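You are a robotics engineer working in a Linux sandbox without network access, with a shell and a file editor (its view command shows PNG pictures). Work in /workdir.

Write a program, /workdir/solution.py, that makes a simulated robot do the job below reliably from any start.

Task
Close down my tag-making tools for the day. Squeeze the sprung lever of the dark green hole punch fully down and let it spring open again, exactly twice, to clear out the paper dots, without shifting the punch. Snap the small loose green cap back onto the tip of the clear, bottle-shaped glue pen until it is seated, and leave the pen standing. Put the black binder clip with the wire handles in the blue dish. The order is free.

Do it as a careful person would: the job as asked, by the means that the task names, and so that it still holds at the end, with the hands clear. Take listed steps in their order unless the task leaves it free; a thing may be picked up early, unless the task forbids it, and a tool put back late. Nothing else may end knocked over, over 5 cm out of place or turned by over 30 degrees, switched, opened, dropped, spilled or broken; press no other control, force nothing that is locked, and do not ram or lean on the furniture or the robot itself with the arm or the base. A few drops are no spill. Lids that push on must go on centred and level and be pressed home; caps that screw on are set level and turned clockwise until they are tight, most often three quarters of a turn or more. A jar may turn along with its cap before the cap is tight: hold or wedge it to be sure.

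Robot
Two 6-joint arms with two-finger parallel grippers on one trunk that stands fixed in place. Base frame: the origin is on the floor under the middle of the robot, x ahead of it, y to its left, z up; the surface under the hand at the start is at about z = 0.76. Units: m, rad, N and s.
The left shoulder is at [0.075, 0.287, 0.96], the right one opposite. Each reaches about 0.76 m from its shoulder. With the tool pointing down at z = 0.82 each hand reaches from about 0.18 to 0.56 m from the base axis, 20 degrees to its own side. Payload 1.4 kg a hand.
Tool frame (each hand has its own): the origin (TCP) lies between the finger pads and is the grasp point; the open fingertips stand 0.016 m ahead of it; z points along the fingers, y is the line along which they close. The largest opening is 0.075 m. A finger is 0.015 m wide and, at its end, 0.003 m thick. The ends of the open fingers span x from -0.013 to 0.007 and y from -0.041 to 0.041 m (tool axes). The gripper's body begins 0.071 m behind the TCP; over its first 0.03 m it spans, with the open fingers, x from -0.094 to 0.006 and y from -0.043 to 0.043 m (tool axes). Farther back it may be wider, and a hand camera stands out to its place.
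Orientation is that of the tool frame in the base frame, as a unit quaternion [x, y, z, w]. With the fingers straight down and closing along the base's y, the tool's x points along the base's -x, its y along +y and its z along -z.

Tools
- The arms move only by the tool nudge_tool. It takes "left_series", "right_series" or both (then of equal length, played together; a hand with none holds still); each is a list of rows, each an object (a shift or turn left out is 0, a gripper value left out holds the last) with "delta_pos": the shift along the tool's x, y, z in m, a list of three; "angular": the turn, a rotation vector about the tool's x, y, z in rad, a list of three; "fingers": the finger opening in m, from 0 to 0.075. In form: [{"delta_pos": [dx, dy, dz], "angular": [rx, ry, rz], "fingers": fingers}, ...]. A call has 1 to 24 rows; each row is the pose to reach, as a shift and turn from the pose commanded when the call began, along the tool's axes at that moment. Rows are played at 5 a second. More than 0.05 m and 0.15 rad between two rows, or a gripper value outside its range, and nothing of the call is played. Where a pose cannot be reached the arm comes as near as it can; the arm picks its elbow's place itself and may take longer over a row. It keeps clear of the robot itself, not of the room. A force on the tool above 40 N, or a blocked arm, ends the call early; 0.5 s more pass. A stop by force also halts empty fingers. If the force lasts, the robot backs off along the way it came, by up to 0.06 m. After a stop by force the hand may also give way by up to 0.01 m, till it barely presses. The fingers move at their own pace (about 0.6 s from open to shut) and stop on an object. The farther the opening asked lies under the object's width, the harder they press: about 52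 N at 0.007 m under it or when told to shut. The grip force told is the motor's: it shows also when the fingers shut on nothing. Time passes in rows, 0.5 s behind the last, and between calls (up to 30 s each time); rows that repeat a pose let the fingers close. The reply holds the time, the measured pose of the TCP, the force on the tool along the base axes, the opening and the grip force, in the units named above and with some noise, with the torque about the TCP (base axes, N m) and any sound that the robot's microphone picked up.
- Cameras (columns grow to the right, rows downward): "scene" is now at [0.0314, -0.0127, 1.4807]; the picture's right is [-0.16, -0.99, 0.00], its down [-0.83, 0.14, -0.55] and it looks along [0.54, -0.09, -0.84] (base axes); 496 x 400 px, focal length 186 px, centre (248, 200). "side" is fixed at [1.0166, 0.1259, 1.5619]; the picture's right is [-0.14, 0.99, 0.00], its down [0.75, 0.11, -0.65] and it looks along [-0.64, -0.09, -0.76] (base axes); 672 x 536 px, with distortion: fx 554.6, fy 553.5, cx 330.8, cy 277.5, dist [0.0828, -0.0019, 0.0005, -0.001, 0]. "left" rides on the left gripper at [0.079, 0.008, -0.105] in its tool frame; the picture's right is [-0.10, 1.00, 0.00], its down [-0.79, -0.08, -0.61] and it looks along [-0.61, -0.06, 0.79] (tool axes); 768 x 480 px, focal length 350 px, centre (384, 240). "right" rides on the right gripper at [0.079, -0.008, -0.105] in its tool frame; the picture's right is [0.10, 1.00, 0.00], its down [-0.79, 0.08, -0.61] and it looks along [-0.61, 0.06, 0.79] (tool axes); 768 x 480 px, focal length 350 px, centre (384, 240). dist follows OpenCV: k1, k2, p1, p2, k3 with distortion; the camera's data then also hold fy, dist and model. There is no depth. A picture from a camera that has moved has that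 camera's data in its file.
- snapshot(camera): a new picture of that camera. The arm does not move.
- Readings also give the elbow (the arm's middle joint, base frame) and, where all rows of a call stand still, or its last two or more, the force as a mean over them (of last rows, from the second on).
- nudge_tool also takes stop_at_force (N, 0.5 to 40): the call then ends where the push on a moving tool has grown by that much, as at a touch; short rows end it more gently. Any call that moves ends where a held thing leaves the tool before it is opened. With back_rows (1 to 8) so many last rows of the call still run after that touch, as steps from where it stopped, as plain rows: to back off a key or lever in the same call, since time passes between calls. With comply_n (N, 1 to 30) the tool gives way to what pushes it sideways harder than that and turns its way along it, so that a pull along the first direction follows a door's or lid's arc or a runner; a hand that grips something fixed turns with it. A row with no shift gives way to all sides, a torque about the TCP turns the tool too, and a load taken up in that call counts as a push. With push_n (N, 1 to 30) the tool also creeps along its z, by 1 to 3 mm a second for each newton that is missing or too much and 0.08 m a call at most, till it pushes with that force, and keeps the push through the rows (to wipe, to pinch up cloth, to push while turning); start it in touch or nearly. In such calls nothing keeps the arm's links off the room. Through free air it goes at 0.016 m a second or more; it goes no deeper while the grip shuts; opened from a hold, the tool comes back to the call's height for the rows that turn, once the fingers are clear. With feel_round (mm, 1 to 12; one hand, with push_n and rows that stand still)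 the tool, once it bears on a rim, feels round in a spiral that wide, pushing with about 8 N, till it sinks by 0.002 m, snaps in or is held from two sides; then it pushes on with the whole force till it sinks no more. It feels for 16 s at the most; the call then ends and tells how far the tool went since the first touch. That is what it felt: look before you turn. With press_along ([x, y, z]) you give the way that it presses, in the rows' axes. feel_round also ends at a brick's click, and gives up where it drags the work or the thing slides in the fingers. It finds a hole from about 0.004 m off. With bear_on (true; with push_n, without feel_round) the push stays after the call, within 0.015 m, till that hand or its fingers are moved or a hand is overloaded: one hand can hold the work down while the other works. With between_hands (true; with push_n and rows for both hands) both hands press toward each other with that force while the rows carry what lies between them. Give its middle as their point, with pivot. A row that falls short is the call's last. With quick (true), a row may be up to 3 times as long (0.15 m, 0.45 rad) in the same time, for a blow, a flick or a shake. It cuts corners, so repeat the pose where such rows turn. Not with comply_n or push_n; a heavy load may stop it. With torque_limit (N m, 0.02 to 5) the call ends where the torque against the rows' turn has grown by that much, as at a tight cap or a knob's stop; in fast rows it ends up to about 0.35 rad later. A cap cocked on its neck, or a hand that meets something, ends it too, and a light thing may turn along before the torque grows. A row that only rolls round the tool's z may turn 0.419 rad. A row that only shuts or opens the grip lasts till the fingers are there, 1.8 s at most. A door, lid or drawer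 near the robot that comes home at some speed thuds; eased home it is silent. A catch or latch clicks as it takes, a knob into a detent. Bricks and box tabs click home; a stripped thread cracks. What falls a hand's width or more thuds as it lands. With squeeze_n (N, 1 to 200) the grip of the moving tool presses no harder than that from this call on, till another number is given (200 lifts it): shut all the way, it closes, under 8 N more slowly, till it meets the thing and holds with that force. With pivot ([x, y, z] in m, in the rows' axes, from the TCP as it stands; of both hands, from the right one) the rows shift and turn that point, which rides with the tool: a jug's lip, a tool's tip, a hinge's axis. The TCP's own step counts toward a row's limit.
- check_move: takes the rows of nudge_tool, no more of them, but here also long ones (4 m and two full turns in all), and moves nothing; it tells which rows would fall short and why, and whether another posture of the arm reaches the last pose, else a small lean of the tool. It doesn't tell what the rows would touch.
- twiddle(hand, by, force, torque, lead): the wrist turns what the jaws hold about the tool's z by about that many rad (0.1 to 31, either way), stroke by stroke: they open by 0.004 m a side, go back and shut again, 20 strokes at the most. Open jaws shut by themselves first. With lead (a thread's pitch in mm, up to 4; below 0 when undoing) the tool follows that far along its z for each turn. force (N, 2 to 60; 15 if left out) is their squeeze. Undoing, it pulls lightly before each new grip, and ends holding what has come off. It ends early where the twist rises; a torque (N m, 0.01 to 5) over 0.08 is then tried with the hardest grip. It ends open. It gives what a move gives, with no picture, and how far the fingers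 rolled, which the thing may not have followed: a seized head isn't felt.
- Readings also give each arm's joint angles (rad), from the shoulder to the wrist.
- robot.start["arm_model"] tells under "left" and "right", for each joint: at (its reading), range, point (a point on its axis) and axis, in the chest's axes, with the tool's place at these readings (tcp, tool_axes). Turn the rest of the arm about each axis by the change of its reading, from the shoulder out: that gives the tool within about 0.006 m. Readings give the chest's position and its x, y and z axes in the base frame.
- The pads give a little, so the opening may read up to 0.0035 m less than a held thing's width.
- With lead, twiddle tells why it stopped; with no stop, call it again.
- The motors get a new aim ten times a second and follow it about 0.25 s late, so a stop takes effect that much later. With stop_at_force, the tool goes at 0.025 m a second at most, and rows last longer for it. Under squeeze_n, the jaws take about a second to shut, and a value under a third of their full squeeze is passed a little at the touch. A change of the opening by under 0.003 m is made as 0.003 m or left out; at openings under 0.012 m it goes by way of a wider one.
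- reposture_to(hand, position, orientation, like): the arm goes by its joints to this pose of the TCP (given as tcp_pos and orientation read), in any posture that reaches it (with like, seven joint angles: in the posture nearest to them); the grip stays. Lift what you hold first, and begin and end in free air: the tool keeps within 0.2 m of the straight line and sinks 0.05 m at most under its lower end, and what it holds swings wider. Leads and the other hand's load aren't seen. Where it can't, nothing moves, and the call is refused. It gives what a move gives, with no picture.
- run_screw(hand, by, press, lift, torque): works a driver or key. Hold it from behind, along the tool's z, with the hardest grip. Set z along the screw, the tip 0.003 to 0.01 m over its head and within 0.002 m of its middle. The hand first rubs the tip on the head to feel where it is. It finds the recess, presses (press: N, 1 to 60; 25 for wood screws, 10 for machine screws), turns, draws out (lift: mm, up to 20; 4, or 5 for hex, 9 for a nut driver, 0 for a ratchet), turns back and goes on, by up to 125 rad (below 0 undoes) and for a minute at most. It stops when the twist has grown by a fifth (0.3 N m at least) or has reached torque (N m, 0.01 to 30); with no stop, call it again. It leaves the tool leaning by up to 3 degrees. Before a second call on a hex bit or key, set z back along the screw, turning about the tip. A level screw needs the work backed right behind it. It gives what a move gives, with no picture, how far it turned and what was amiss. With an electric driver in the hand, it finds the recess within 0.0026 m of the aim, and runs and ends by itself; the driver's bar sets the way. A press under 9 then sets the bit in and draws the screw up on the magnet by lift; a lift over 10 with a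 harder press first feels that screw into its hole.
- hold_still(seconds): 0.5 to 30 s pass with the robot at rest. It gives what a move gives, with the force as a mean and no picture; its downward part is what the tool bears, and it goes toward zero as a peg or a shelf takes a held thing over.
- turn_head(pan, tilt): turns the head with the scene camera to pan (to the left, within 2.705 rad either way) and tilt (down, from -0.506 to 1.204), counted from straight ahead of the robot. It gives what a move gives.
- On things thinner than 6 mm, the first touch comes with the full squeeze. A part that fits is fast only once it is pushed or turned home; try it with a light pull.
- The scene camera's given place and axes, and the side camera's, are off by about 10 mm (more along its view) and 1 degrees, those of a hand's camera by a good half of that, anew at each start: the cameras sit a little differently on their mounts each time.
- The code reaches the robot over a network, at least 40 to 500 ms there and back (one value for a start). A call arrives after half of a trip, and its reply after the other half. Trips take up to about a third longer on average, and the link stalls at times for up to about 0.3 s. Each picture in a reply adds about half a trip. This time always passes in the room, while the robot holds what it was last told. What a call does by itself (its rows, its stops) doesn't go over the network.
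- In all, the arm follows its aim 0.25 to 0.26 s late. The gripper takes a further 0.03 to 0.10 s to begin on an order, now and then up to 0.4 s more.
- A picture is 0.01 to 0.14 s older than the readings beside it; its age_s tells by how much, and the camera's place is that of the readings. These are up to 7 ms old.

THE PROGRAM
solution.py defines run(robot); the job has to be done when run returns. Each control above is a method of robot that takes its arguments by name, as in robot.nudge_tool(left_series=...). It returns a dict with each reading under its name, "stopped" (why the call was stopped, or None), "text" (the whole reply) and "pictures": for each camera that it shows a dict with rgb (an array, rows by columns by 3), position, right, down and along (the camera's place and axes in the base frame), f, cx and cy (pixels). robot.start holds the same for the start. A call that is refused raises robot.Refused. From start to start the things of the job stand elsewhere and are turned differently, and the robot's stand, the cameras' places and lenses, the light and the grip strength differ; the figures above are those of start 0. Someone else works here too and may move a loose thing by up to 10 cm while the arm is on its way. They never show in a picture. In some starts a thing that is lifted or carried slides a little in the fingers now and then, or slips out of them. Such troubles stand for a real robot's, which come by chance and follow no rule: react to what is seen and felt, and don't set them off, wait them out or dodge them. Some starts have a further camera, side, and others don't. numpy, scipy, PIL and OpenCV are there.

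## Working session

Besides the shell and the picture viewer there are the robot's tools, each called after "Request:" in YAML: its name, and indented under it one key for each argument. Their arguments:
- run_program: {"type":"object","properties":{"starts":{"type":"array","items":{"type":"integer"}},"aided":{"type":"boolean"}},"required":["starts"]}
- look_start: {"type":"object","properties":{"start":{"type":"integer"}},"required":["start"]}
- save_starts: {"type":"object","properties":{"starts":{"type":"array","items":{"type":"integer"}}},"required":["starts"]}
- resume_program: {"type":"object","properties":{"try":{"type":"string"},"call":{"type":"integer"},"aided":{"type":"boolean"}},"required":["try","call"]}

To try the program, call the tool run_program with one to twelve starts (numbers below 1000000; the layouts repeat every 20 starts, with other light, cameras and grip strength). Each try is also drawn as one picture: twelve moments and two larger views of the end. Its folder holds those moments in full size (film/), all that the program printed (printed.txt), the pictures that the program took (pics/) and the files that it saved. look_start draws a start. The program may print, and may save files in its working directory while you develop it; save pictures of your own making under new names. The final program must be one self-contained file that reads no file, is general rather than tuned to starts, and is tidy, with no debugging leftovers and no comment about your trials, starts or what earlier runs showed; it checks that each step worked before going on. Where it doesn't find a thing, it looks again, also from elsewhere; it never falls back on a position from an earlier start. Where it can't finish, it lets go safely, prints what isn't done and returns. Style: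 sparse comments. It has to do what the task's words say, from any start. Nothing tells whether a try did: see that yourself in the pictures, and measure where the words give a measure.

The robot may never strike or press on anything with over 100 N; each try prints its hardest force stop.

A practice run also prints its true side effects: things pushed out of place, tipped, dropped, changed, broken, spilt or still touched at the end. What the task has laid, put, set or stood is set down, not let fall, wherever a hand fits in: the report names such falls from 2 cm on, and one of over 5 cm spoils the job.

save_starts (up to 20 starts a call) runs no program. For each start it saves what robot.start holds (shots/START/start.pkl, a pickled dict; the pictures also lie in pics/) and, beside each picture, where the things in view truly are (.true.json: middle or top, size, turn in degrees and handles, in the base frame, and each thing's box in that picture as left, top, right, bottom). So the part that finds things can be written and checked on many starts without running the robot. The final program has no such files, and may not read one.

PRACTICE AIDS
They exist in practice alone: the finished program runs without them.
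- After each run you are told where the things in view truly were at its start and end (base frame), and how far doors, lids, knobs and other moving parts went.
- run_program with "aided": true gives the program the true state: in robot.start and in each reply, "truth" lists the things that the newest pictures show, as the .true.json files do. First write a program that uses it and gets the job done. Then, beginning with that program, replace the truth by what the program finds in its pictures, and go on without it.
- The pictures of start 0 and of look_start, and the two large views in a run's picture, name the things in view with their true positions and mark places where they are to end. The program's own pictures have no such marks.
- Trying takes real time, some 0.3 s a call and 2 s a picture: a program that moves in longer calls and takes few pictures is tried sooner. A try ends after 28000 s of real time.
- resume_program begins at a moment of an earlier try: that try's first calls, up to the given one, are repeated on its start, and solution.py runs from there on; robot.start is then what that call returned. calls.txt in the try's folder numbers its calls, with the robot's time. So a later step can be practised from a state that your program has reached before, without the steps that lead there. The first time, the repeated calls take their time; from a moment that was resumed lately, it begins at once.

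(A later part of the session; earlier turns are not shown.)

```bash
cd /workdir && cat src/e_job.py
```

```text
# ---------------------------------------------------------------- the job

# Where a hand looks from: heading towards the other arm, radius, height, lean, twist.
SWEEP = [(0.75, 0.27, 0.23, 0.0, 0.0), (1.0, 0.33, 0.2, 0.15, -0.45), (0.95, 0.46, 0.19, 0.45, 0.1),
         (0.6, 0.47, 0.19, 0.5, 0.5), (0.5, 0.36, 0.21, 0.15, 0.55), (0.3, 0.38, 0.22, 0.3, -0.1),
         (0.25, 0.5, 0.19, 0.5, -0.3), (-0.1, 0.47, 0.2, 0.4, 0.3)]
TWISTS = (0, -0.3, 0.3, -0.6, 0.6, -0.9, 0.9, -1.25, 1.25)
PINCH = 0.0055
SHORT = 0.0013  # a sinking hand holds the cap this much short of its aim
TRAVEL = np.radians(22)


@lru_cache
def skin(width):
    """Points on and in the fingers, and on and in the rest of a hand."""
    t = np.linspace(0, 1, 8)[:, None, None]
    i, j = np.triu_indices(8, 1)
    parts = [(part[i] + t * (part[j] - part[i])).reshape(-1, 3) for part in gripper(width)]
    return np.vstack(parts[:2]), np.vstack(parts[2:])


def lean_of(R):
    return np.arctan2(-R[2, 0], -R[2, 2])


class Job:
    def __init__(self, robot):
        self.rig = Rig(robot)
        self.arms = list(self.rig.arms.values())
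        self.places, self.last, self.trusted = {}, {}, set()
        self.carried, self.shifted, self.misses, self.strokes = None, False, 0, 0

    # ------------------------------------------------------------ looking

    def sweep(self, arm):
        self.take_up(arm)
        views = []
        for inward, radius, height, lean, twist in SWEEP:
            heading = -arm.side * inward
            R = attitude(heading - arm.side * twist, lean)
            arm.travel(spot(arm.foot + radius * flat(heading), height), R)
            views.append(self.rig.look(arm))
        return views

    def survey(self):
        survey = self.rig.survey
        for arm in self.arms:
            self.sweep(arm)
            survey.measure_tips(arm.hand, arm.read("width"))
        survey.polish()
        for view in survey.views:
            self.rig.mask(view)
        note("links", [v.links for v in survey.views], [b.tips is not None for b in survey.bodies.values()])  #D
        for thing in (CAP, PEN, PUNCH, CLIP, DISH):
            self.spot_in(thing, survey.views)

    def surveyed(self):
        return any(view.pinned for view in self.rig.survey.views)

    def forget(self, thing):
        self.places = {shape: place for shape, place in self.places.items() if shape.name != thing.name}
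        self.trusted &= set(self.places)

    def spot_in(self, thing, views):
        """Finds a thing in these views, however it lies."""
        self.forget(thing)
        found = [(*shape.find(views), shape) for shape in SHAPES if shape.name == thing.name]
        _, place, shape = max(found, key=lambda f: f[0] * (f[1] is not None))
        note("find", thing.name, SHAPES.index(shape), [round(f[0], 2) for f in found], place)  #D
        if place is None:
            return False
        self.places[shape] = self.last[thing.name] = pen_axis(views, place)[0] if shape is PEN else place
        return True

    def view_of(self, arm, place, height=0.0, twist=0.0):
        """A picture of a place, from above everything."""
        heading = arm.heading(place)
        target = spot(arm.foot + np.clip(arm.distance(place), 0.26, 0.85) * flat(heading), height)
        for turned in heading + twist * np.array([1, 0.5, 0]):
            for slant, back in ((0.6, 0.3), (0.75, 0.33), (0.9, 0.38), (1.05, 0.46), (0.42, 0.3), (0.2, 0.3)):
                R = attitude(turned, slant - 0.37)
                p = target - (back - height) * (flat(turned) * np.sin(slant) - UP * np.cos(slant)) - R @ arm.body.lens
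                p[2] = max(p[2], HIGH + 0.018)
                if arm.reaches(p, R):
                    self.take_up(arm).travel(p, R)
                    return self.rig.look(arm)
        raise Trouble("a place is out of the hand's sight")

    def handiest(self, place):
        """The arm to look at a place with: the one that is at work, if it holds something."""
        return min(self.arms, key=lambda arm: abs(arm.distance(place) - 0.45) - bool(arm.held))

    def take_up(self, arm):
        self.rig.other(arm).park()
        return arm

    def seek(self, thing):
        """Looks for a thing round its last place, then all over the table."""
        last = self.last.get(thing.name, np.array([0.45, 0, 0]))
        arm = self.handiest(last)
        views = [self.view_of(arm, last + shift * flat(arm.heading(last)), twist=twist)
                 for shift, twist in ((0, -0.6), (-0.06, 0), (0.04, 0.6))]
        for further in ([arm] if arm.held else [arm, self.rig.other(arm)]) + [None]:
            if self.spot_in(thing, views):
                return
            if further:
                views += self.sweep(further)
        raise Trouble(f"the {thing.name} is nowhere to be seen")

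    def shape_of(self, thing):
        """The shape that a thing has as it lies now."""
        if not any(shape.name == thing.name for shape in self.places):
            self.seek(thing)
        return next(shape for shape in self.places if shape.name == thing.name)

    def place_of(self, thing):
        shape = self.shape_of(thing)
        return self.places[shape]

    def still_there(self, shape, view):
        """False if the picture shows that a thing has left its place."""
        last = self.places[shape]
        before, seen = shape.judge([view], last)
        if shape in self.trusted or seen < 0.1:
            note("  BLIND", shape.name)  #D
            return True
        place = shape.fit([view], last)
        score = shape.judge([view], place)[0]
        note("  check", shape.name, round(score, 2), round(seen, 2), ((place - last) * 1000).round(1), round(before, 2))  #D
        return score > 0.8 * shape.enough and (shape.alike(place, last) or before > 0.75 * score)

    def has_moved(self, shape):
        """Finds a thing anew after a doubtful picture. If it has stayed put, such pictures no longer count."""
        before = self.places[shape]
        self.seek(shape)
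        if shape in self.places and shape.alike(self.places[shape], before):
            self.trusted.add(shape)
            return False
        return True

    def give_up(self, why, *shapes):
        """Ends a step that cannot be planned, unless a new look shows one of these things elsewhere."""
        raise (Again if any(self.has_moved(shape) for shape in shapes) else Trouble)(why)

    def expect(self, shape, arm):
        """A picture that shows a thing in its place."""
        view = self.rig.look(arm)
        if not self.still_there(shape, view):
            self.has_moved(shape)
            raise Again(f"the {shape.name} did not show in its place")
        return view

    def mind_pen(self, arm, p):
        """Makes sure of the pen's place before the hand comes down near it."""
        if PEN in self.places and norm(self.places[PEN][:2] - p[:2]) < 0.24:
            if not self.still_there(PEN, self.view_of(arm, self.places[PEN])) and self.has_moved(PEN):
                raise Again("the glue pen was moved")
        self.take_up(arm)

    # ------------------------------------------------------------ planning

    def room(self, arm, poses, width, spare):
        """How near the hand, with its camera's line of sight, comes to the table and to other things."""
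        fingers, rest = skin(width)
        whole = np.vstack([rest, fingers, np.linspace(arm.body.lens, TIP, 12), arm.cargo])
        least = 1.0
        for p, R, *_ in poses:
            points = p + whole @ R.T
            least = min(least, points[:len(rest), 2].min() - TABLE)
            for shape, place in self.places.items():
                near = points[:len(rest)] if shape is spare else points
                for along, radius, height in shape.bulk:
                    out = np.linalg.norm(near[:, :2] - place[:2] - along * flat(place[2])[:2], axis=1) - radius
                    least = min(least, np.hypot(np.maximum(out, 0), np.maximum(near[:, 2] - TABLE - height, 0)).min())
        return least

    def stance(self, arm, options, width, spare, limit=np.inf, force=5):
        """Of (cost, p, R, ...) poses, the cheapest that the hand can come down to."""
        best = None
        for cost, p, R, *more in sorted(options, key=lambda option: option[0]):
            if cost >= limit:
                break
            room = self.room(arm, [(p, R)], width, spare)
            if room < 0.005 or cost + 60 * max(0.025 - room, 0) >= limit:
                continue
            q, miss = arm.joints(p, R, 0.06)
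            if miss > 5e-4 or not arm.reaches(p + 0.02 * UP, R):
                continue
            cost += 0.6 * (not arm.reaches(p + 0.015 * flat(arm.heading(p)), R))
            room = min(room, self.room(arm, map(arm.body.tool, arm.ascent(q)), width, spare))
            cost += 60 * max(0.025 - room, 0)
            if room > 0.005 and cost < limit and self.take_up(arm).allowed(q, force):
                best, limit = (cost, p, R, *more), cost
        return best

    @staticmethod
    def twists(arm, target, lean, point, twists=TWISTS):
        """Poses of one lean that bring a point of the tool to the target."""
        for twist in twists:
            R = attitude(arm.heading(target) + twist, lean)
            yield 0.6 * abs(twist), target - R @ point, R

    def free_spots(self, near, distances, radius):
        """Bare bits of table round a place, clear of all things that aren't at that place."""
        ring = radius * np.vstack([CIRCLE, CIRCLE / 2])
        others = [(spot(place) + along * flat(place[2]), size) for shape, place in self.places.items()
                  for along, size, _ in shape.bulk if norm(place[:2] - near[:2]) > 0.01]
        for distance in distances:
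            for angle in np.arange(12 if distance else 1) * np.pi / 6:
                p = spot(near) + distance * flat(angle)
                if all(norm(p - middle) > size + radius for middle, size in others):
                    if any(view.bareness(p + ring) > 0.9 for view in self.rig.survey.views):
                        yield p

    # ------------------------------------------------------------ taking up and putting back

    def lift(self, arm, shape, cargo):
        """Takes note of what the shut fingers hold, as points in the tool frame, and raises it."""
        p, R = arm.pose()
        arm.held, arm.cargo, self.carried = arm.read("width"), cargo, (arm, shape, p, R)
        self.forget(shape)
        arm.move(p + 0.03 * UP, R, pace=0.015)

    def set_down(self, arm, p, R):
        """Puts what the hand holds on the table, with the tool above p."""
        p = spot(p, 0.0005 - (arm.cargo @ R[2]).min())
        arm.travel(p + 0.025 * UP, R)
        arm.move(p + 0.004 * UP, R, pace=0.008)
        arm.settle(p, R, aside=0.003, tries=5)
        self.last[self.carried[1].name], self.carried = p, None
        arm.release(arm.held + 0.02)
        arm.move(p + 0.03 * UP, R, pace=0.012)
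        arm.rise()

    def clear_hands(self):
        """Puts back what is still held; what was lost will be sought under the hand."""
        if self.carried:
            arm, shape, p, R = self.carried
            try:
                if arm.held:
                    self.set_down(arm, p, R)
            finally:
                if self.carried and not arm.held:
                    self.last[shape.name], self.carried = arm.pose(TIP)[0], None

    # ------------------------------------------------------------ the cap

    def plan_cap(self, cap, spare):
        pen = spot(self.places[PEN], COLLAR + PINCH)
        best = (np.inf, None, None)
        for lean in (0.42, 0.32, 0.52, 0.2, 0.62, 0.72, 0.8):
            for arm in self.arms:
                cost = 2.5 * abs(lean - 0.4) + 2 * max(arm.distance(cap), arm.distance(pen))
                pick = self.stance(arm, self.twists(arm, cap, lean, TIP), 0.035, spare, best[0] - cost)
                if pick:
                    cost += pick[0]
                    put = self.stance(arm, self.twists(arm, pen, lean, TIP), 0.035, PEN, best[0] - cost, 20)
                    best = (cost + put[0], arm, pick[2]) if put else best
        if best[1] is None:
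            self.give_up("no hand can bring the cap to the pen", self.shape_of(CAP), PEN)
        note("plan cap", best[0], best[1].hand, best[2][:, 2])  #D
        return best[1:]

    def close_in(self, arm, shape, R, height):
        """Comes down over the cap, looking at it again and again, and shuts the fingers at this height."""
        self.mind_pen(arm, self.places[shape])
        arm.travel(spot(self.places[shape], height + 0.07) - R @ TIP, R, 0.035)
        views = []
        for above in (0.07, 0.025, 0.004):
            arm.move(spot(self.places[shape], height + above) - R @ TIP, R, pace=0.012)
            views.append(self.expect(shape, arm))
            self.places[shape] = shape.fit(views, self.places[shape])
        arm.settle(spot(self.places[shape], height), R, TIP)
        if not 0.007 < arm.grip(GENTLE) < 0.017:
            self.miss(arm, shape, 0.035)

    def miss(self, arm, shape, width):
        arm.fingers(width)
        arm.rise(pace=0.015)
        self.forget(shape)
        raise Again(f"the fingers missed the {shape.name}")

    def held_cap(self, arm, view, rim, axes):
        """Where the cap's rim is in the tool frame; None if it doesn't show as it should."""
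        p, R = arm.body.holder(view)
        patch = Patch(view, CAP, p + R @ rim, R @ axes)
        across = np.cross([0, 1, 0], rim - arm.body.lens)
        steps = np.c_[[0, 1, 0], across / norm(across)]

        def score(shift):
            return patch.score(p + R @ (rim + steps @ shift), R @ axes)[0]

        still = np.zeros(2)
        shift = climb(score, still, np.full(2, 0.002))
        note("  held", round(score(shift), 2), (shift * 1000).round(1), arm.read("width"), round(score(still), 2))  #D
        if score(shift) < 0.5:
            return None
        doubtful = score(shift) < 0.8 and score(still) > 0.7 * score(shift)
        return rim if doubtful else rim + steps @ shift

    def pick_cap(self, shape):
        base = shape.points[:, 2].min()
        arm, R = self.plan_cap(spot(self.places[shape], base + PINCH), PEN if shape is CAP_ON_PEN else CAP)
        self.close_in(arm, shape, R, base + PINCH)
        p, R = arm.pose()
        rim = self.held_cap(arm, self.rig.look(arm), R.T @ (spot(self.places[shape], base) - p) * [1, 0, 1], R.T)
        if rim is None:
            self.miss(arm, shape, 0.035)
        self.rig.snapped = False
        self.lift(arm, shape, rim + CAP.points @ R)
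        return arm, rim, R.T

    def aim_cap(self, arm, rim, axes, R):
        """Lines the cap up over the nozzle by sight. Gives the rim and the pen's axis as the arm reckons it."""
        pen, axis, first = self.places[PEN], spot(self.places[PEN]), rim
        for _ in range(3):
            arm.settle(axis + (NOZZLE + 0.006) * UP, R, rim, up=0.002)
            view = self.rig.look(arm)
            rim = self.held_cap(arm, view, rim, axes)
< truncated lines 320-410 >
...)
                return arm.rise()
        raise Again("the cap did not snap on")

    def stand_cap(self):
        """Stands the lying cap on its rim, or else lays it so that this can be done next."""
        cap = self.places[LYING_CAP]
        wide, ahead = TWISTS + (-1.6, 1.6, -1.95, 1.95), TWISTS[:3]
        ways = [(np.pi, 0.8, -0.42, wide), (np.pi, 0.7, -0.5, wide), (0, -0.45, 0.8, wide)]
        for lean in (0.4, 0.15, 0.65):
            ways += [(np.pi, lean, lean, ahead), (0, lean, lean, wide[-2:])]
        for (end, before, after, twists), arm in product(ways, sorted(self.arms, key=lambda arm: arm.distance(cap))):
            R = attitude(cap[2] + end, before)
            if not self.stance(arm, [(0, spot(cap, 0.0045) - R @ TIP, R)], 0.035, LYING_CAP):
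                continue
            options = [(cost + 5 * norm(free - spot(cap)), p, R2)
                       for free in self.free_spots(cap, (0, 0.05, 0.1, 0.15), 0.025)
                       for cost, p, R2 in self.twists(arm, free + 0.006 * UP, after, TIP, twists)
                       if before != after or 0.38 < arm.distance(free) < 0.5]
            put = self.stance(arm, options, 0.035, LYING_CAP)
            if put:
                note("plan stand", arm.hand, end, before, after, put[0], put[1])  #D
                self.close_in(arm, LYING_CAP, R, 0.0045)
                (p, R), (origin, axes) = arm.pose(), Shape.pose(self.places[LYING_CAP])
                self.lift(arm, LYING_CAP, (origin + LYING_CAP.points @ axes.T - p) @ R)
                return self.set_down(arm, *put[1:])
        raise Trouble("the cap lies where no hand can stand it up")

    def pen_capped(self):
        """Whether the cap has snapped and shows on the pen, which may have shifted under it."""
        if not (self.rig.snapped and CAP_ON_PEN in self.places):
            return False
        last = self.places[CAP_ON_PEN]
        view = self.view_of(self.handiest(last), last, COLLAR)
        place = CAP_ON_PEN.fit([view], last, 0.005)
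        score, seen = CAP_ON_PEN.judge([view], place)
        note("  capped", round(score, 2), round(seen, 2), ((place - last) * 1000).round(1))  #D
        if score > 0.55 and seen > 0.5:
            self.places[CAP_ON_PEN] = place
        else:
            self.seek(CAP)
        if CAP_ON_PEN in self.places:
            self.places[PEN] = self.places[CAP_ON_PEN]
        return CAP_ON_PEN in self.places

    # ------------------------------------------------------------ the clip

    def plan_clip(self, arm, limit=np.inf):
        """How to take the clip by its two ends, best with the lean that it takes to reach the dish."""
        clip, options = self.places[CLIP], []
        needed = np.interp(arm.distance(self.places[DISH]), (0.47, 0.66), (0, 0.8))
        leans = (0.45, 0.35, 0.2, 0.05, -0.15, -0.35, 0.55, 0.65, 0.75, 0.82)
        for end, skew, lean, bank in product((0, np.pi), np.arange(-5, 6) * 0.15, leans, (0, -0.1, 0.1, -0.2, 0.2)):
            heading = clip[2] + end + skew
            twist = abs(wrap(heading - arm.heading(clip)))
            if twist < 2.1:
                R = turn(bank * flat(heading)) @ attitude(heading, lean)
                target = spot(clip, 0.006 + 0.016 * abs(bank)) - 0.001 * flat(clip[2])
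                cost = 2 * abs(skew) + 2 * skew ** 2 + 4 * abs(bank) + abs(lean - 0.45) + 2 * max(needed - lean, 0)
                options.append((cost + 0.2 * twist, target - R @ TIP, R))
        return self.stance(arm, options, 0.055, CLIP, limit)

    def shift_pen(self, taker):
        """Sets the pen a little aside by its cap, once, to make room for the hand that takes the clip."""
        if CAP_ON_PEN not in self.places or self.shifted:
            self.give_up("no hand can get at the clip", CLIP)
        pen, clip, best = self.places[PEN], spot(self.places[CLIP]), (np.inf, None)
        arm, R = self.plan_cap(spot(pen, COLLAR + PINCH), PEN)
        for free in sorted(self.free_spots(pen, [0.036], 0.018), key=lambda free: -norm(free - clip))[:4]:
            self.places[PEN] = free * [1, 1, 0]
            pick = arm.reaches(free + COLLAR * UP - R @ TIP, R) and self.plan_clip(taker, best[0])
            best = (pick[0], free - spot(pen)) if pick else best
        self.places[PEN], shift = pen, best[1]
        if shift is None:
            self.give_up("no hand can get at the clip", CLIP)
        note("plan shift", arm.hand, best)  #D
        self.close_in(arm, CAP_ON_PEN, R, COLLAR + PINCH)
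        p, R = arm.pose()
        self.shifted = True
        arm.move(p + 0.01 * UP, R, pace=0.005)
        arm.move(p + shift + 0.008 * UP, R, pace=0.008)
        arm.settle(p + shift + 0.003 * UP, R, aside=0.002, up=0.002, tries=4)
        arm.settle(p + shift, R, aside=0.002, tries=4)
        self.places[PEN] = self.places[CAP_ON_PEN] = self.places[CAP_ON_PEN] + (arm.pose()[0] - p) * [1, 1, 0]
        arm.fingers(0.04)
        arm.move(p + shift + 0.04 * UP, R, pace=0.012)
        arm.rise()

    def plan_drop(self, arm, middle, lean):
        """A pose that holds the clip, whose middle is given in the tool frame, on the dish's floor."""
        dish, options = spot(self.places[DISH]), []
        for short in (0, 0.008, 0.016):
            for new in np.clip(lean + np.arange(-1, 9) * 0.15, -0.2, 0.82):
                for cost, p, R in self.twists(arm, dish - short * flat(arm.heading(dish)), new, middle):
                    points = p + arm.cargo @ R.T - dish
                    out = np.linalg.norm(points[:, :2], axis=1)
                    floor = np.interp(out, (0.022, 0.036, 0.046, 0.054), (0.004, 0.01, 0.021, 0.033))
                    cost += 1.5 * abs(new - lean) + 40 * short
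                    options.append((cost, p + UP * np.max(floor - points[:, 2]), R))
        return self.stance(arm, options, 0.045, DISH)

    def pick_clip(self, arm, p, R):
        """Takes up the clip, and gives its middle in the tool frame."""
        self.mind_pen(arm, p)
        arm.travel(p + 0.07 * UP, R, 0.055)
        for above in (0.07, 0.025):
            arm.move(p + above * UP, R)
            self.expect(CLIP, arm)
        arm.settle(p + 0.025 * UP, R, aside=0.002, up=0.005)
        arm.move(p + 0.003 * UP, R, pace=0.01)
        arm.settle(p, R, aside=0.0015, up=0.0015)
        arm.grip(GENTLE)
        width = arm.grip(FIRM)
        note("  clip width", width)  #D
        if not 0.026 < width < 0.04:
            self.miss(arm, CLIP, 0.055)
        (p, R), clip = arm.pose(), self.places[CLIP]
        body = R.T @ (spot(clip) - p) * [1, 0, 1]
        heading = np.arctan2(-R[0, 1], R[1, 1])
        axes = R.T @ turn(UP * (heading + np.pi * (np.cos(heading - clip[2]) < 0)))
        self.lift(arm, CLIP, body + np.vstack([CLIP.points, block(6, 12, 42, 7, 9)]) @ axes.T)
        return body + axes @ (0.008, 0, 0)

    def carry(self, arm, p, R):
        """Carries low over the table where the way is clear, else high."""
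        here, facing = arm.pose()
        path = arm.line(np.r_[here[:2], max(here[2], p[2])], facing, arm.q())
        path += arm.line(p, R, path[-1])
        poses = [arm.body.tool(q) for q in path]
        if all(pose[0][2] > p[2] - 0.002 for pose in poses) and self.room(arm, poses, 0.035, DISH) > 0.025:
            note("  low")  #D
            if arm.follow(path, pace=0.025):
                raise Again(f"the {arm.hand} arm was stopped on its way")
        else:
            arm.travel(p, R)

    def stow_clip(self):
        self.place_of(CLIP)
        if self.clip_stowed():
            return None
        arm = min(self.arms, key=lambda arm: arm.distance(self.places[DISH]))
        pick = self.plan_clip(arm)
        if pick is None:
            return self.shift_pen(arm)
        note("plan clip", pick[0], pick[2][:, 2])  #D
        middle = self.pick_clip(arm, *pick[1:])
        for _ in range(3):
            drop = self.plan_drop(arm, middle, lean_of(pick[2]))
            if drop is None:
                raise Trouble("the dish is out of reach")
            _, p, R = drop
            note("plan drop", drop[0], R[:, 2], p - spot(self.places[DISH]))  #D
            self.carry(arm, p + 0.044 * UP, R)
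            if self.still_there(DISH, self.rig.look(arm)):
                arm.settle(p + 0.04 * UP, R, aside=0.004, up=0.006, tries=3)
                arm.move(p + 0.004 * UP, R, pace=0.012)
                arm.settle(p, R, aside=0.003, up=0.002, tries=3)
                note("  clip width", arm.read("width"))  #D
                if self.still_there(DISH, self.rig.look(arm)):
                    self.last[CLIP.name], self.carried = self.places[DISH], None
                    arm.release(0.045)
                    arm.move(p + 0.05 * UP, R, pace=0.015)
                    return arm.rise()
            self.seek(DISH)
        raise Trouble("the dish is not where it was seen")

    def clip_stowed(self):
        dish = self.place_of(DISH)
        if CLIP in self.places:
            return norm(self.places[CLIP][:2] - dish[:2]) < 0.035
        arm = self.handiest(dish)
        view = self.view_of(arm, dish)
        if not self.still_there(DISH, view):
            self.seek(DISH)
            dish = self.places[DISH]
            view = self.view_of(self.handiest(dish), dish)
        inside, outline = (cv2.convexHull(np.round(view.project(spot(dish) + points)).astype(np.int32))
                           for points in (lathe((33, 52)), CLIP.points))
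        mask = cv2.fillConvexPoly(np.zeros_like(view.clear), inside, 255) & view.clear
        black = np.sum(view.paints["black"][mask > 0] > 127) / cv2.contourArea(outline)
        note("  black in dish", round(black, 2))  #D
        return black > 0.25

    # ------------------------------------------------------------ the punch

    def paddle(self, angle):
        """The point of the lever that the fingers press, with the lever turned down by this angle."""
        p, R = Shape.pose(self.places[PUNCH])
        return p + R @ ([-0.036, 0, 0.034] + turn([0, angle, 0]) @ [0.078, 0, 0.0266])

    def lever_angle(self, arm):
        p, R = Shape.pose(self.places[PUNCH])
        x, _, z = R.T @ (arm.pose(TOE)[0] - p) - [-0.036, 0, 0.034]
        return np.arctan2(0.0266, 0.078) - np.arctan2(z, x)

    def plan_punch(self):
        self.place_of(PUNCH)
        target, best = self.paddle(TRAVEL), None
        for arm in sorted(self.arms, key=lambda arm: arm.distance(target)):
            options = [(cost + 2 * abs(lean - 0.3) + 3 * arm.distance(target), p, R, arm)
                       for lean in (0.3, 0.15, 0, 0.45, 0.6) for cost, p, R in self.twists(arm, target, lean, TOE)]
            best = self.stance(arm, options, 0.03, PUNCH, best[0] if best else np.inf, 42) or best
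        if best is None:
            self.give_up("no hand can get at the punch", PUNCH)
        note("plan punch", best[0], best[3].hand, best[2][:, 2])  #D
        return best[3], best[2]

    def stroke(self, arm, R):
        """Presses the lever to its stop and lets it up again; tells whether it was fully down."""
        def aim(angle, force):
            return arm.bearing(arm.body.joints(self.paddle(angle) - R @ TOE, R, arm.q())[0], force, TOE)

        arm.grip(FIRM)
        arm.settle(self.paddle(0) + 0.003 * UP, R, TOE, 0.0012, 0.002)
        most = min(29, 20 * LEAD / arm.apart(aim(TRAVEL, 20), aim(TRAVEL, 0)))
        angle, force, full, shares = 0.0, 0.0, 0, [0.8, 0.6, 0.4, 0.2, 0]
        for _ in range(20):
            stood, ahead = arm.q(), np.clip(TRAVEL + 0.02 - angle, 0, 0.035)
            full += force + 2.5 > most
            stopped = arm.glide([aim(angle + ahead, min(force + 2.5, most))])
            if stopped or self.lever_angle(arm) < angle - 0.1:
                arm.aim, arm.unsure, shares = stood, True, []  # the robot now aims at where the hand stood
                break
            angle, force = self.lever_angle(arm), arm.push(TOE)
            note("  lever", np.degrees(angle).round(1), round(force, 1), arm.read("force"), ((arm.pose(TOE)[0] - self.paddle(angle)) * 1000).round(1), round(arm.apart(arm.aim, arm.q()), 3), round(most, 1))  #D
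            if full == 2 or arm.read("force")[2] > 35 or (angle > 0.5 * TRAVEL and force < 6):
                break
        arm.glide([aim(share * min(angle, TRAVEL), share * 0.75 * force) for share in shares] + [aim(-0.05, 0)], 0.012)
        arm.move(self.paddle(0) + 0.02 * UP - R @ TOE, R, pace=0.012)
        return bool(force > 15 and angle > TRAVEL - (0.12 if force > 27 else 0.02))

    def work_punch(self):
        arm, R = self.plan_punch()
        self.mind_pen(arm, self.places[PUNCH])
        arm.travel(self.paddle(0) + 0.06 * UP - R @ TOE, R, 0.05)
        self.expect(PUNCH, arm)
        arm.move(self.paddle(0) + 0.016 * UP - R @ TOE, R, pace=0.012)
        self.expect(PUNCH, arm)
        while self.strokes < 2:
            down = self.stroke(arm, R)
            self.strokes += down
            if not down or arm.unsure:
                self.forget(PUNCH)
                raise Again("the lever did not go smoothly down to its stop")
            arm.fingers(0.05)
            self.expect(PUNCH, arm)
        arm.rise()

    def punched(self):
        """Whether the lever has been down twice, and the punch has been seen with it up again."""
        self.place_of(PUNCH)
        return self.strokes == 2

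    # ------------------------------------------------------------ the whole

    def attempt(self, step, done):
        """Works at a step till it is seen to be done; gives what is amiss if it is not."""
        amiss = "it did not work out"
        for tries_left in range(6, -1, -1):
            try:
                self.clear_hands()
                if done():
                    return None
                if tries_left:
                    step()
            except Again as trouble:
                note("AGAIN", trouble)  #D
                amiss = str(trouble)
            except Exception as trouble:
                note("TROUBLE", trouble, "" if isinstance(trouble, Trouble) else _tb.format_exc())  #D
                return str(trouble) or repr(trouble)
        return amiss

    def withdraw(self):
        for move in [self.clear_hands] + [arm.park for arm in self.arms]:
            try:
                move()
            except Exception as trouble:
                print(f"The hands may not be clear: {trouble}.")


def run(robot):
    job = Job(robot)
    steps = {"capping the glue pen": (job.cap_pen, job.pen_capped),
             "putting the clip in the dish": (job.stow_clip, job.clip_stowed),
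             "working the punch twice": (job.work_punch, job.punched)}
    amiss = dict.fromkeys(steps, job.attempt(job.survey, job.surveyed))
    if job.surveyed():
        for _ in range(2):
            amiss = {name: job.attempt(*step) for name, step in steps.items()}
    job.withdraw()
    for name, why in amiss.items():
        if why:
            print(f"Not done: {name} ({why}).")
```

```bash
cd /workdir && sed -n 315,415p src/e_job.py; cat dev/knock.py
```

```text
        pen, axis, first = self.places[PEN], spot(self.places[PEN]), rim
        for _ in range(3):
            arm.settle(axis + (NOZZLE + 0.006) * UP, R, rim, up=0.002)
            view = self.rig.look(arm)
            rim = self.held_cap(arm, view, rim, axes)
            if rim is not None:
                arm.cargo = rim + CAP.points @ axes.T
            if rim is None or norm(rim - first) > 0.004:
                raise Again("the cap slid in the fingers")
            seen, plain = pen_axis([view], pen)
            note("  axis", round(plain, 2), (seen - pen) * 1000)  #D
            if plain < 0.28 or norm(seen - pen) > 0.004:
                return rim, None
            p, held = arm.body.holder(view)
            side = R[:, 1]
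            off = (spot(seen) - p - held @ rim) @ side
            axis += side * ((arm.pose(rim)[0] - axis) @ side + off)
            note("  off", round(off * 1000, 1))  #D
            if abs(off) < 0.001:
                break
        return rim, axis

    def lower_cap(self, arm, rim, R, axis):
        """Lowers the cap over the nozzle; False if its rim stays on the nozzle's tip."""
        arm.settle(axis + (NOZZLE + 0.004) * UP, R, rim, 0.0007, 0.002)
        at_tip = 0
        for _ in range(25):
            off = arm.pose(rim)[0] - axis
            note("  lower", (off * 1000).round(1), ((arm.aim - arm.q()) * 1000).round(1))  #D
            at_tip = at_tip + 1 if abs(off[2] - NOZZLE) < 0.002 else 0
            if off[2] < COLLAR + 0.004 or (arm.aim - arm.q())[1] > (0.018 if at_tip > 3 else 0.035):
                break
            waiting = off[2] > NOZZLE + 0.002 and norm(off[:2]) > 0.0013
            arm.creep(axis + (off[2] - 0.003 * (not waiting)) * UP, R, rim)
        return off[2] < NOZZLE - 0.005

    def press_cap(self, arm, rim, axis):
        """Presses straight down till the cap snaps."""
        arm.grip(FIRM)
        q0, lead, trim = arm.q(), 0.5 * (arm.aim - arm.q()), np.zeros(6)
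        J = arm.body.tool(q0, rim)[2]
        q0 = q0 + arm.correction(np.r_[axis + COLLAR * UP - arm.pose(rim)[0], 0, 0, 0], J)

        def lean_on(force):
            arm.glide([arm.bearing(q0, force, rim) + lead + trim])
            off = arm.pose(rim)[0] - axis
            note("  press", round(force, 1), (off * 1000).round(1), arm.read("force"), round(arm.push(rim), 1), ((arm.q() - q0) * 1000).round(1))  #D
            trim[:] += 0.6 * arm.correction(np.r_[-off[:2], 0, 0, 0, 0], J)
            return norm(off[:2]) < 0.007 and off[2] > COLLAR - 0.004 - 0.0003 * force

        force, steady = 0.0, True
        while steady and not self.rig.snapped and force < min(13 + 1.5 * self.misses, 19):
            force += 1.5
            steady = lean_on(force)
        if self.rig.snapped:
            lean_on(force + 2)
        arm.glide(np.linspace(arm.aim, arm.q(), 6)[1:])
        arm.grip(GENTLE)
        note("  press eased", ((arm.pose(rim)[0] - axis) * 1000).round(1), arm.read("force"))  #D

    def seat_cap(self, arm, rim, axes):
        """One try at bringing the held cap onto the pen."""
        pen = self.places[PEN]
        put = self.stance(arm, self.twists(arm, spot(pen, COLLAR), lean_of(axes.T), rim), 0.035, PEN, force=18)
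        if put is None:
            raise Again("this hand cannot bring the cap to the pen")
        R = put[2]
        arm.travel(spot(pen, 0.145) - R @ rim, R)
        arm.move(spot(pen, 0.122) - R @ rim, R, pace=0.012)
        rim, axis = self.aim_cap(arm, rim, axes, R)
        if axis is not None:
            ahead = np.cross(R[:, 1], UP)
            axis += (0, 0, 0.002, -0.002)[self.misses % 4] * ahead
            if self.lower_cap(arm, rim, R, axis + SHORT * ahead):
                self.press_cap(arm, rim, axis)
            if self.rig.snapped:
                return
            note("NOSNAP", self.misses)  #D
            self.misses += 1
            arm.move(axis + (NOZZLE + 0.008) * UP - R @ rim, R, pace=0.008)
        self.seek(PEN)

    def cap_pen(self):
        self.place_of(PEN)
        shape = self.shape_of(CAP)
        if shape is LYING_CAP:
            return self.stand_cap()
        arm, rim, axes = self.pick_cap(shape)
        for _ in range(4):
            self.seat_cap(arm, rim, axes)
            if self.rig.snapped:
                self.places[CAP_ON_PEN] = self.last[CAP.name] = self.places[PEN]
                self.carried = None
                arm.release(0.04)
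                p, R = arm.pose()
                arm.move(p + 0.04 * UP, R, pace=0.012)
                return arm.rise()
        raise Again("the cap did not snap on")

    def stand_cap(self):
        """Stands the lying cap on its rim, or else lays it so that this can be done next."""


_cp = Job.cap_pen
def _knock(self):
    if not getattr(self, 'knocked', 0) and CAP in self.places:
        self.knocked = 1
        cap = self.places[CAP]
        rng = np.random.default_rng(int(abs(self.rig.robot.start['left_force'][0]) * 1000 + cap[0] * 1e5) % 9999)
        arm, R = self.plan_cap(spot(cap, PINCH), CAP)
        d = flat(rng.uniform(0, 6.28))
        self.take_up(arm).travel(spot(cap, 0.06) - 0.018 * d - R @ TOE, R, 0.0)
        arm.settle(spot(cap, 0.0135) - 0.018 * d, R, TOE)
        arm.move(spot(cap, 0.0145) + 0.014 * d - R @ TOE, R, pace=0.008)
        arm.rise()
        note('KNOCK', d)
        self.forget(CAP)
        raise Again('knocked')
    return _cp(self)
Job.cap_pen = _knock
Job.clip_stowed = lambda s: True
Job.punched = lambda s: True
```

```bash
cd /workdir && cat src/d_arm.py; ./build.sh dev/rec.py dev/knock.py; ls runs 2>/dev/null | tail -3; ls
```

```text
# ---------------------------------------------------------------- motion

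GAINS = np.array([80.0, 77.0, 80.0, 19.5, 10.0, 10.0])
LAG = np.array([0.003, 0.013, 0.006, 0.006, 0.005, 0.005])
LEAD = 0.138  # with its aim any farther from the hand, the robot takes the arm to be blocked
OPEN = 0.075
GENTLE, FIRM = 12, 200  # the tapered cap can shoot out of a firm grip
HIGH = TABLE + 0.155
TIP = np.array([0.003, 0, 0.0158])
TOE = np.array([0.0073, 0, 0.0158])  # the corner of the fingertips that is lowest when they lean


class Arm:
    """Moves one arm by true poses."""

    def __init__(self, rig, hand):
        self.rig, self.hand = rig, hand
        self.body = rig.survey.bodies[hand]
        self.chain = self.body.chain
        self.foot = self.chain.points[0]
        self.side = np.sign(self.foot[1])
        self.aim, self.unsure = self.q(), False
        self.held, self.cargo = 0.0, np.zeros((0, 3))

    def read(self, name):
        return self.rig.state[f"{self.hand}_{name}"]

    def q(self):
        return np.array(self.read("joint angles"))[self.chain.used]

    def pose(self, point=(0, 0, 0)):
        return self.body.tool(self.q(), point)[:2]

    def apart(self, q1, q2):
        return norm(self.chain.pose(q1)[0] - self.chain.pose(q2)[0])

    def heading(self, p):
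        return np.arctan2(p[1] - self.foot[1], p[0] - self.foot[0])

    def distance(self, p):
        return norm(p[:2] - self.foot[:2])

    def joints(self, p, R, margin=0.02):
        seed = np.r_[self.heading(p), 0.6, 1.3, 0.8, 1.57, 0] * [self.chain.axes[0, 2], 1, 1, 1, 1, 1]
        return self.body.joints(p, R, seed, margin)

    def reaches(self, p, R):
        lens, lean = p + R @ self.body.lens, R[:, 2] @ flat(self.heading(p))
        if self.distance(p) < 0.2 + 0.1 * lean or (lens[0] < 0.195 and abs(lens[1]) < 0.22 and lens[2] < 0.97):
            return False
        return self.joints(p, R, 0.06)[1] < 5e-4

    def parts(self, q, width):
        """The convex parts of the hand and the forearm, in the room."""
        p, R, _ = self.body.tool(q)
        points = self.chain.frames(q)[2]
        cube = block(40, -40, 40, -40, 40)
        forearm = [np.vstack([points[i] + cube, points[i + 1] + cube]) for i in (2, 3, 4)]
        return [p + part @ R.T for part in gripper(width)] + forearm

    def series(self, aims, fingers=None):
        """Joint aims as rows for the robot, counted from the present aim."""
        p0, R0 = self.chain.pose(self.aim)
        grip = {} if fingers is None else {"fingers": float(fingers)}
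        rows = [{"delta_pos": (R0.T @ (p - p0)).tolist(), "angular": turn_of(R0.T @ R).tolist(), **grip}
                for p, R in map(self.chain.pose, aims)]
        return {self.hand + "_series": rows}

    def allowed(self, q, force):
        """Whether the robot would let the arm come down to q and press there with this force."""
        top = ([q] + self.ascent(q))[-1]
        aims = [*np.linspace(self.aim, top, 7)[1:], q, self.bearing(q, force, TIP)]
        text = self.rig.call("check_move", **self.series(aims))["text"]
        return str(len(aims)) not in text.partition("fall short: row")[2].partition("(")[0]

    def play(self, aims, fingers=None, **options):
        """Plays a list of joint aims, and tells whether they were stopped."""
        for first in range(0, len(aims), 24):
            lead, part = self.aim - self.q(), aims[first:first + 24]
            reply = self.rig.call("nudge_tool", **self.series(part, fingers), **options)
            stopped = reply["stopped"] or "out of reach" in reply["text"]
            self.aim = part[-1]
            if stopped:
                self.rig.call("hold_still", seconds=1.0)
                self.aim, self.unsure = self.q() + lead * (not reply["stopped"]), True
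            if self.read("width") < 0.4 * self.held:
                self.held, self.cargo = 0.0, np.zeros((0, 3))
                raise Again("it slipped out of the fingers")
            if stopped:
                return True
        return False

    def glide(self, goals, pace=0.04, fingers=None):
        """Goes through joint aims, in rows no longer than the pace."""
        aims, low, high = [self.aim], self.chain.limits[:, 0] + 0.01, self.chain.limits[:, 1] - 0.01
        for goal in goals:
            start, goal = aims[-1], np.clip(goal, low, high)
            count = int(np.abs(goal - start).max() / 0.1) + 1
            while True:
                steps = np.linspace(start, goal, count + 1)
                poses = [self.chain.pose(q) for q in steps]
                gaps = [pose_gap(*a, *b) for a, b in zip(poses, poses[1:])]
                if all(norm(gap[:3]) < pace and norm(gap[3:]) < 0.12 for gap in gaps):
                    break
                count += 1
            aims += list(steps[1:])
        return self.play(aims[1:] + aims[-1:], fingers)

    def line(self, p, R, q):
        """Joint angles along the straight line from the pose at q."""
        p0, R0, _ = self.body.tool(q)
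        swing = turn_of(R @ R0.T)
        count = int(np.ceil(max(norm(p - p0) / 0.03, norm(swing) / 0.1, 1)))
        path = []
        for t in np.arange(1, count + 1) / count:
            q = self.body.joints(p0 + t * (p - p0), turn(t * swing) @ R0, q, 0.02)[0]
            path.append(q)
        return path

    def follow(self, path, **options):
        """Goes along joint angles through free air; tells whether it failed to."""
        aims = [q + LAG * np.clip((q - before) / 0.006, -1, 1) for before, q in zip([self.q()] + path, path)]
        stopped = self.glide(aims, **options)
        if self.apart(self.aim, self.q()) > 0.04:
            note("ASTRAY", self.apart(self.aim, self.q()))  #D
            self.aim, self.unsure, stopped = self.q(), True, True
        return stopped

    def move(self, p, R, **options):
        return self.follow(self.line(p, R, self.q()), **options)

    def ascent(self, q):
        """Joint angles straight up from q, till the whole hand is above the things on the table."""
        p, R, _ = self.body.tool(q)
        lowest = p[2] + (np.vstack(gripper(OPEN)) @ R[2]).min()
        return self.line(p + UP * (HIGH - lowest), R, q) if lowest < HIGH - 0.003 else []

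    def rise(self, **options):
        """Goes straight up; after a stop, the aim is taken anew from where the arm hangs freely."""
        for _ in range(3):
            path = self.ascent(self.q())
            if path:
                self.follow(path, **options)
            if not self.unsure:
                return
            self.rig.call("hold_still", seconds=1.0)
            self.aim, self.unsure = self.q(), False

    def travel(self, p, R, fingers=OPEN):
        """Goes up, over and down to a pose."""
        self.rise()
        goal = self.joints(p, R)[0]
        path = self.ascent(goal)[::-1] + [goal]
        if self.follow(path[:1], fingers=None if self.held else fingers) or (path[1:] and self.follow(path[1:])):
            raise Again(f"the {self.hand} arm was stopped on its way")

    def park(self):
        p = np.array([0.25, 0.48 * self.side, 0.99])
        if norm(self.pose()[0] - p) > 0.03:
            self.travel(p, attitude(self.heading(p), 0.1))

    def fingers(self, width):
        self.play([self.aim] * 4, width)

    def grip(self, squeeze):
        """Shuts the fingers with this force, and gives their opening."""
        self.play([self.aim] * 4, 0.0, squeeze_n=squeeze)
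        return self.read("width")

    def release(self, width):
        self.held, self.cargo = 0.0, np.zeros((0, 3))
        self.fingers(width)

    def correction(self, gap, J):
        """The small turn of the joints that makes up a gap in the pose, best of all in its position."""
        weight = 1 / np.repeat([0.0003, 0.02], 3)
        A = J * weight[:, None]
        return np.linalg.solve(A.T @ A + np.diag(1e6 / np.array([10, 10, 2, 10, 10, 5]) ** 2), A.T @ (gap * weight))

    def creep(self, p, R, point):
        """One small step of a point of the tool towards p, against the joints' friction."""
        q = self.q()
        now, R0, J = self.body.tool(q, point)
        step = self.correction(pose_gap(p, R, now, R0), J)
        lead = self.aim - q + 0.7 * step
        if abs(step[1]) > 0.002:
            lead[1] += np.sign(step[1]) * max(0.008 - np.sign(step[1]) * (self.aim - q)[1], 0)
        most = 0.02 + LAG + np.abs(step)
        self.glide([q + np.clip(lead, -most, most)])

    def settle(self, p, R, point=(0, 0, 0), aside=0.0008, up=0.001, tries=12):
        """Brings a point of the tool to p, and tells whether it got there."""
        for n in range(tries + 1):
            gap, ease = pose_gap(p, R, *self.pose(point)), 1 + 0.6 * n / tries
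            if norm(gap[:2]) < aside * ease and abs(gap[2]) < up * ease and norm(gap[3:]) < 0.03 + 0.003 * n:
                note("  settle", n, (gap * 1000).round(1))  #D
                return True
            if n < tries:
                self.creep(p, R, point)
        note("  UNSETTLED", (gap * 1000).round(1))  #D
        if norm(gap[:3]) > 0.02:
            self.unsure = True
            raise Again(f"the {self.hand} hand could not get to its place")
        return False

    def bearing(self, q, force, point):
        """The aim at which the arm, standing at q, presses a point of the tool down with this force."""
        return q - force * self.body.tool(q, point)[2][2] / GAINS

    def push(self, point):
        """The force with which the joints press a point of the tool down."""
        q = self.q()
        lever = self.body.tool(q, point)[2][2]
        return -(GAINS * (self.aim - q)) @ lever / (lever @ lever)


class Rig:
    """The robot, its two arms and all that its cameras have seen."""

    def __init__(self, robot):
        self.robot, self.state = robot, robot.start
        self.survey = Survey(robot.start)
        self.arms = {hand: Arm(self, hand) for hand in HANDS}
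        self.snapped = False

    def call(self, name, **arguments):
        try:
            reply = getattr(self.robot, name)(**arguments)
        except self.robot.Refused as refusal:
            raise Trouble(f"a move was refused ({refusal})") from None
        if "left_tcp_pos" in reply:
            self.state = reply
        self.snapped |= any(line.startswith("heard") and "snap" in line for line in reply["text"].splitlines())
        return reply

    def other(self, arm):
        return self.arms[HANDS[arm.hand == "left"]]

    def look(self, arm):
        picture = self.call("snapshot", camera=arm.hand)["pictures"][arm.hand]
        view = self.survey.add(picture, arm.hand, arm.q())
        other = self.other(arm)
        view.width, view.beside = arm.read("width"), other.parts(other.q(), other.read("width"))
        view.call = len(_LOG) - 1  #D
        self.mask(view)
        return view

    def mask(self, view):
        p, R = self.survey.bodies[view.hand].holder(view)
        view.hide([p + part @ R.T for part in gripper(view.width)[:3]] + view.beside)


034_start17
034_start19
034_start7
__pycache__
build.sh
crop.py
dev
mont.py
pics
runs
sheet.py
shots
show.py
solution.py
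src
src_v0
src_v1
src_v2
src_v3
src_v4
src_v5
start0
sumry.py
tools_list.py
v
```

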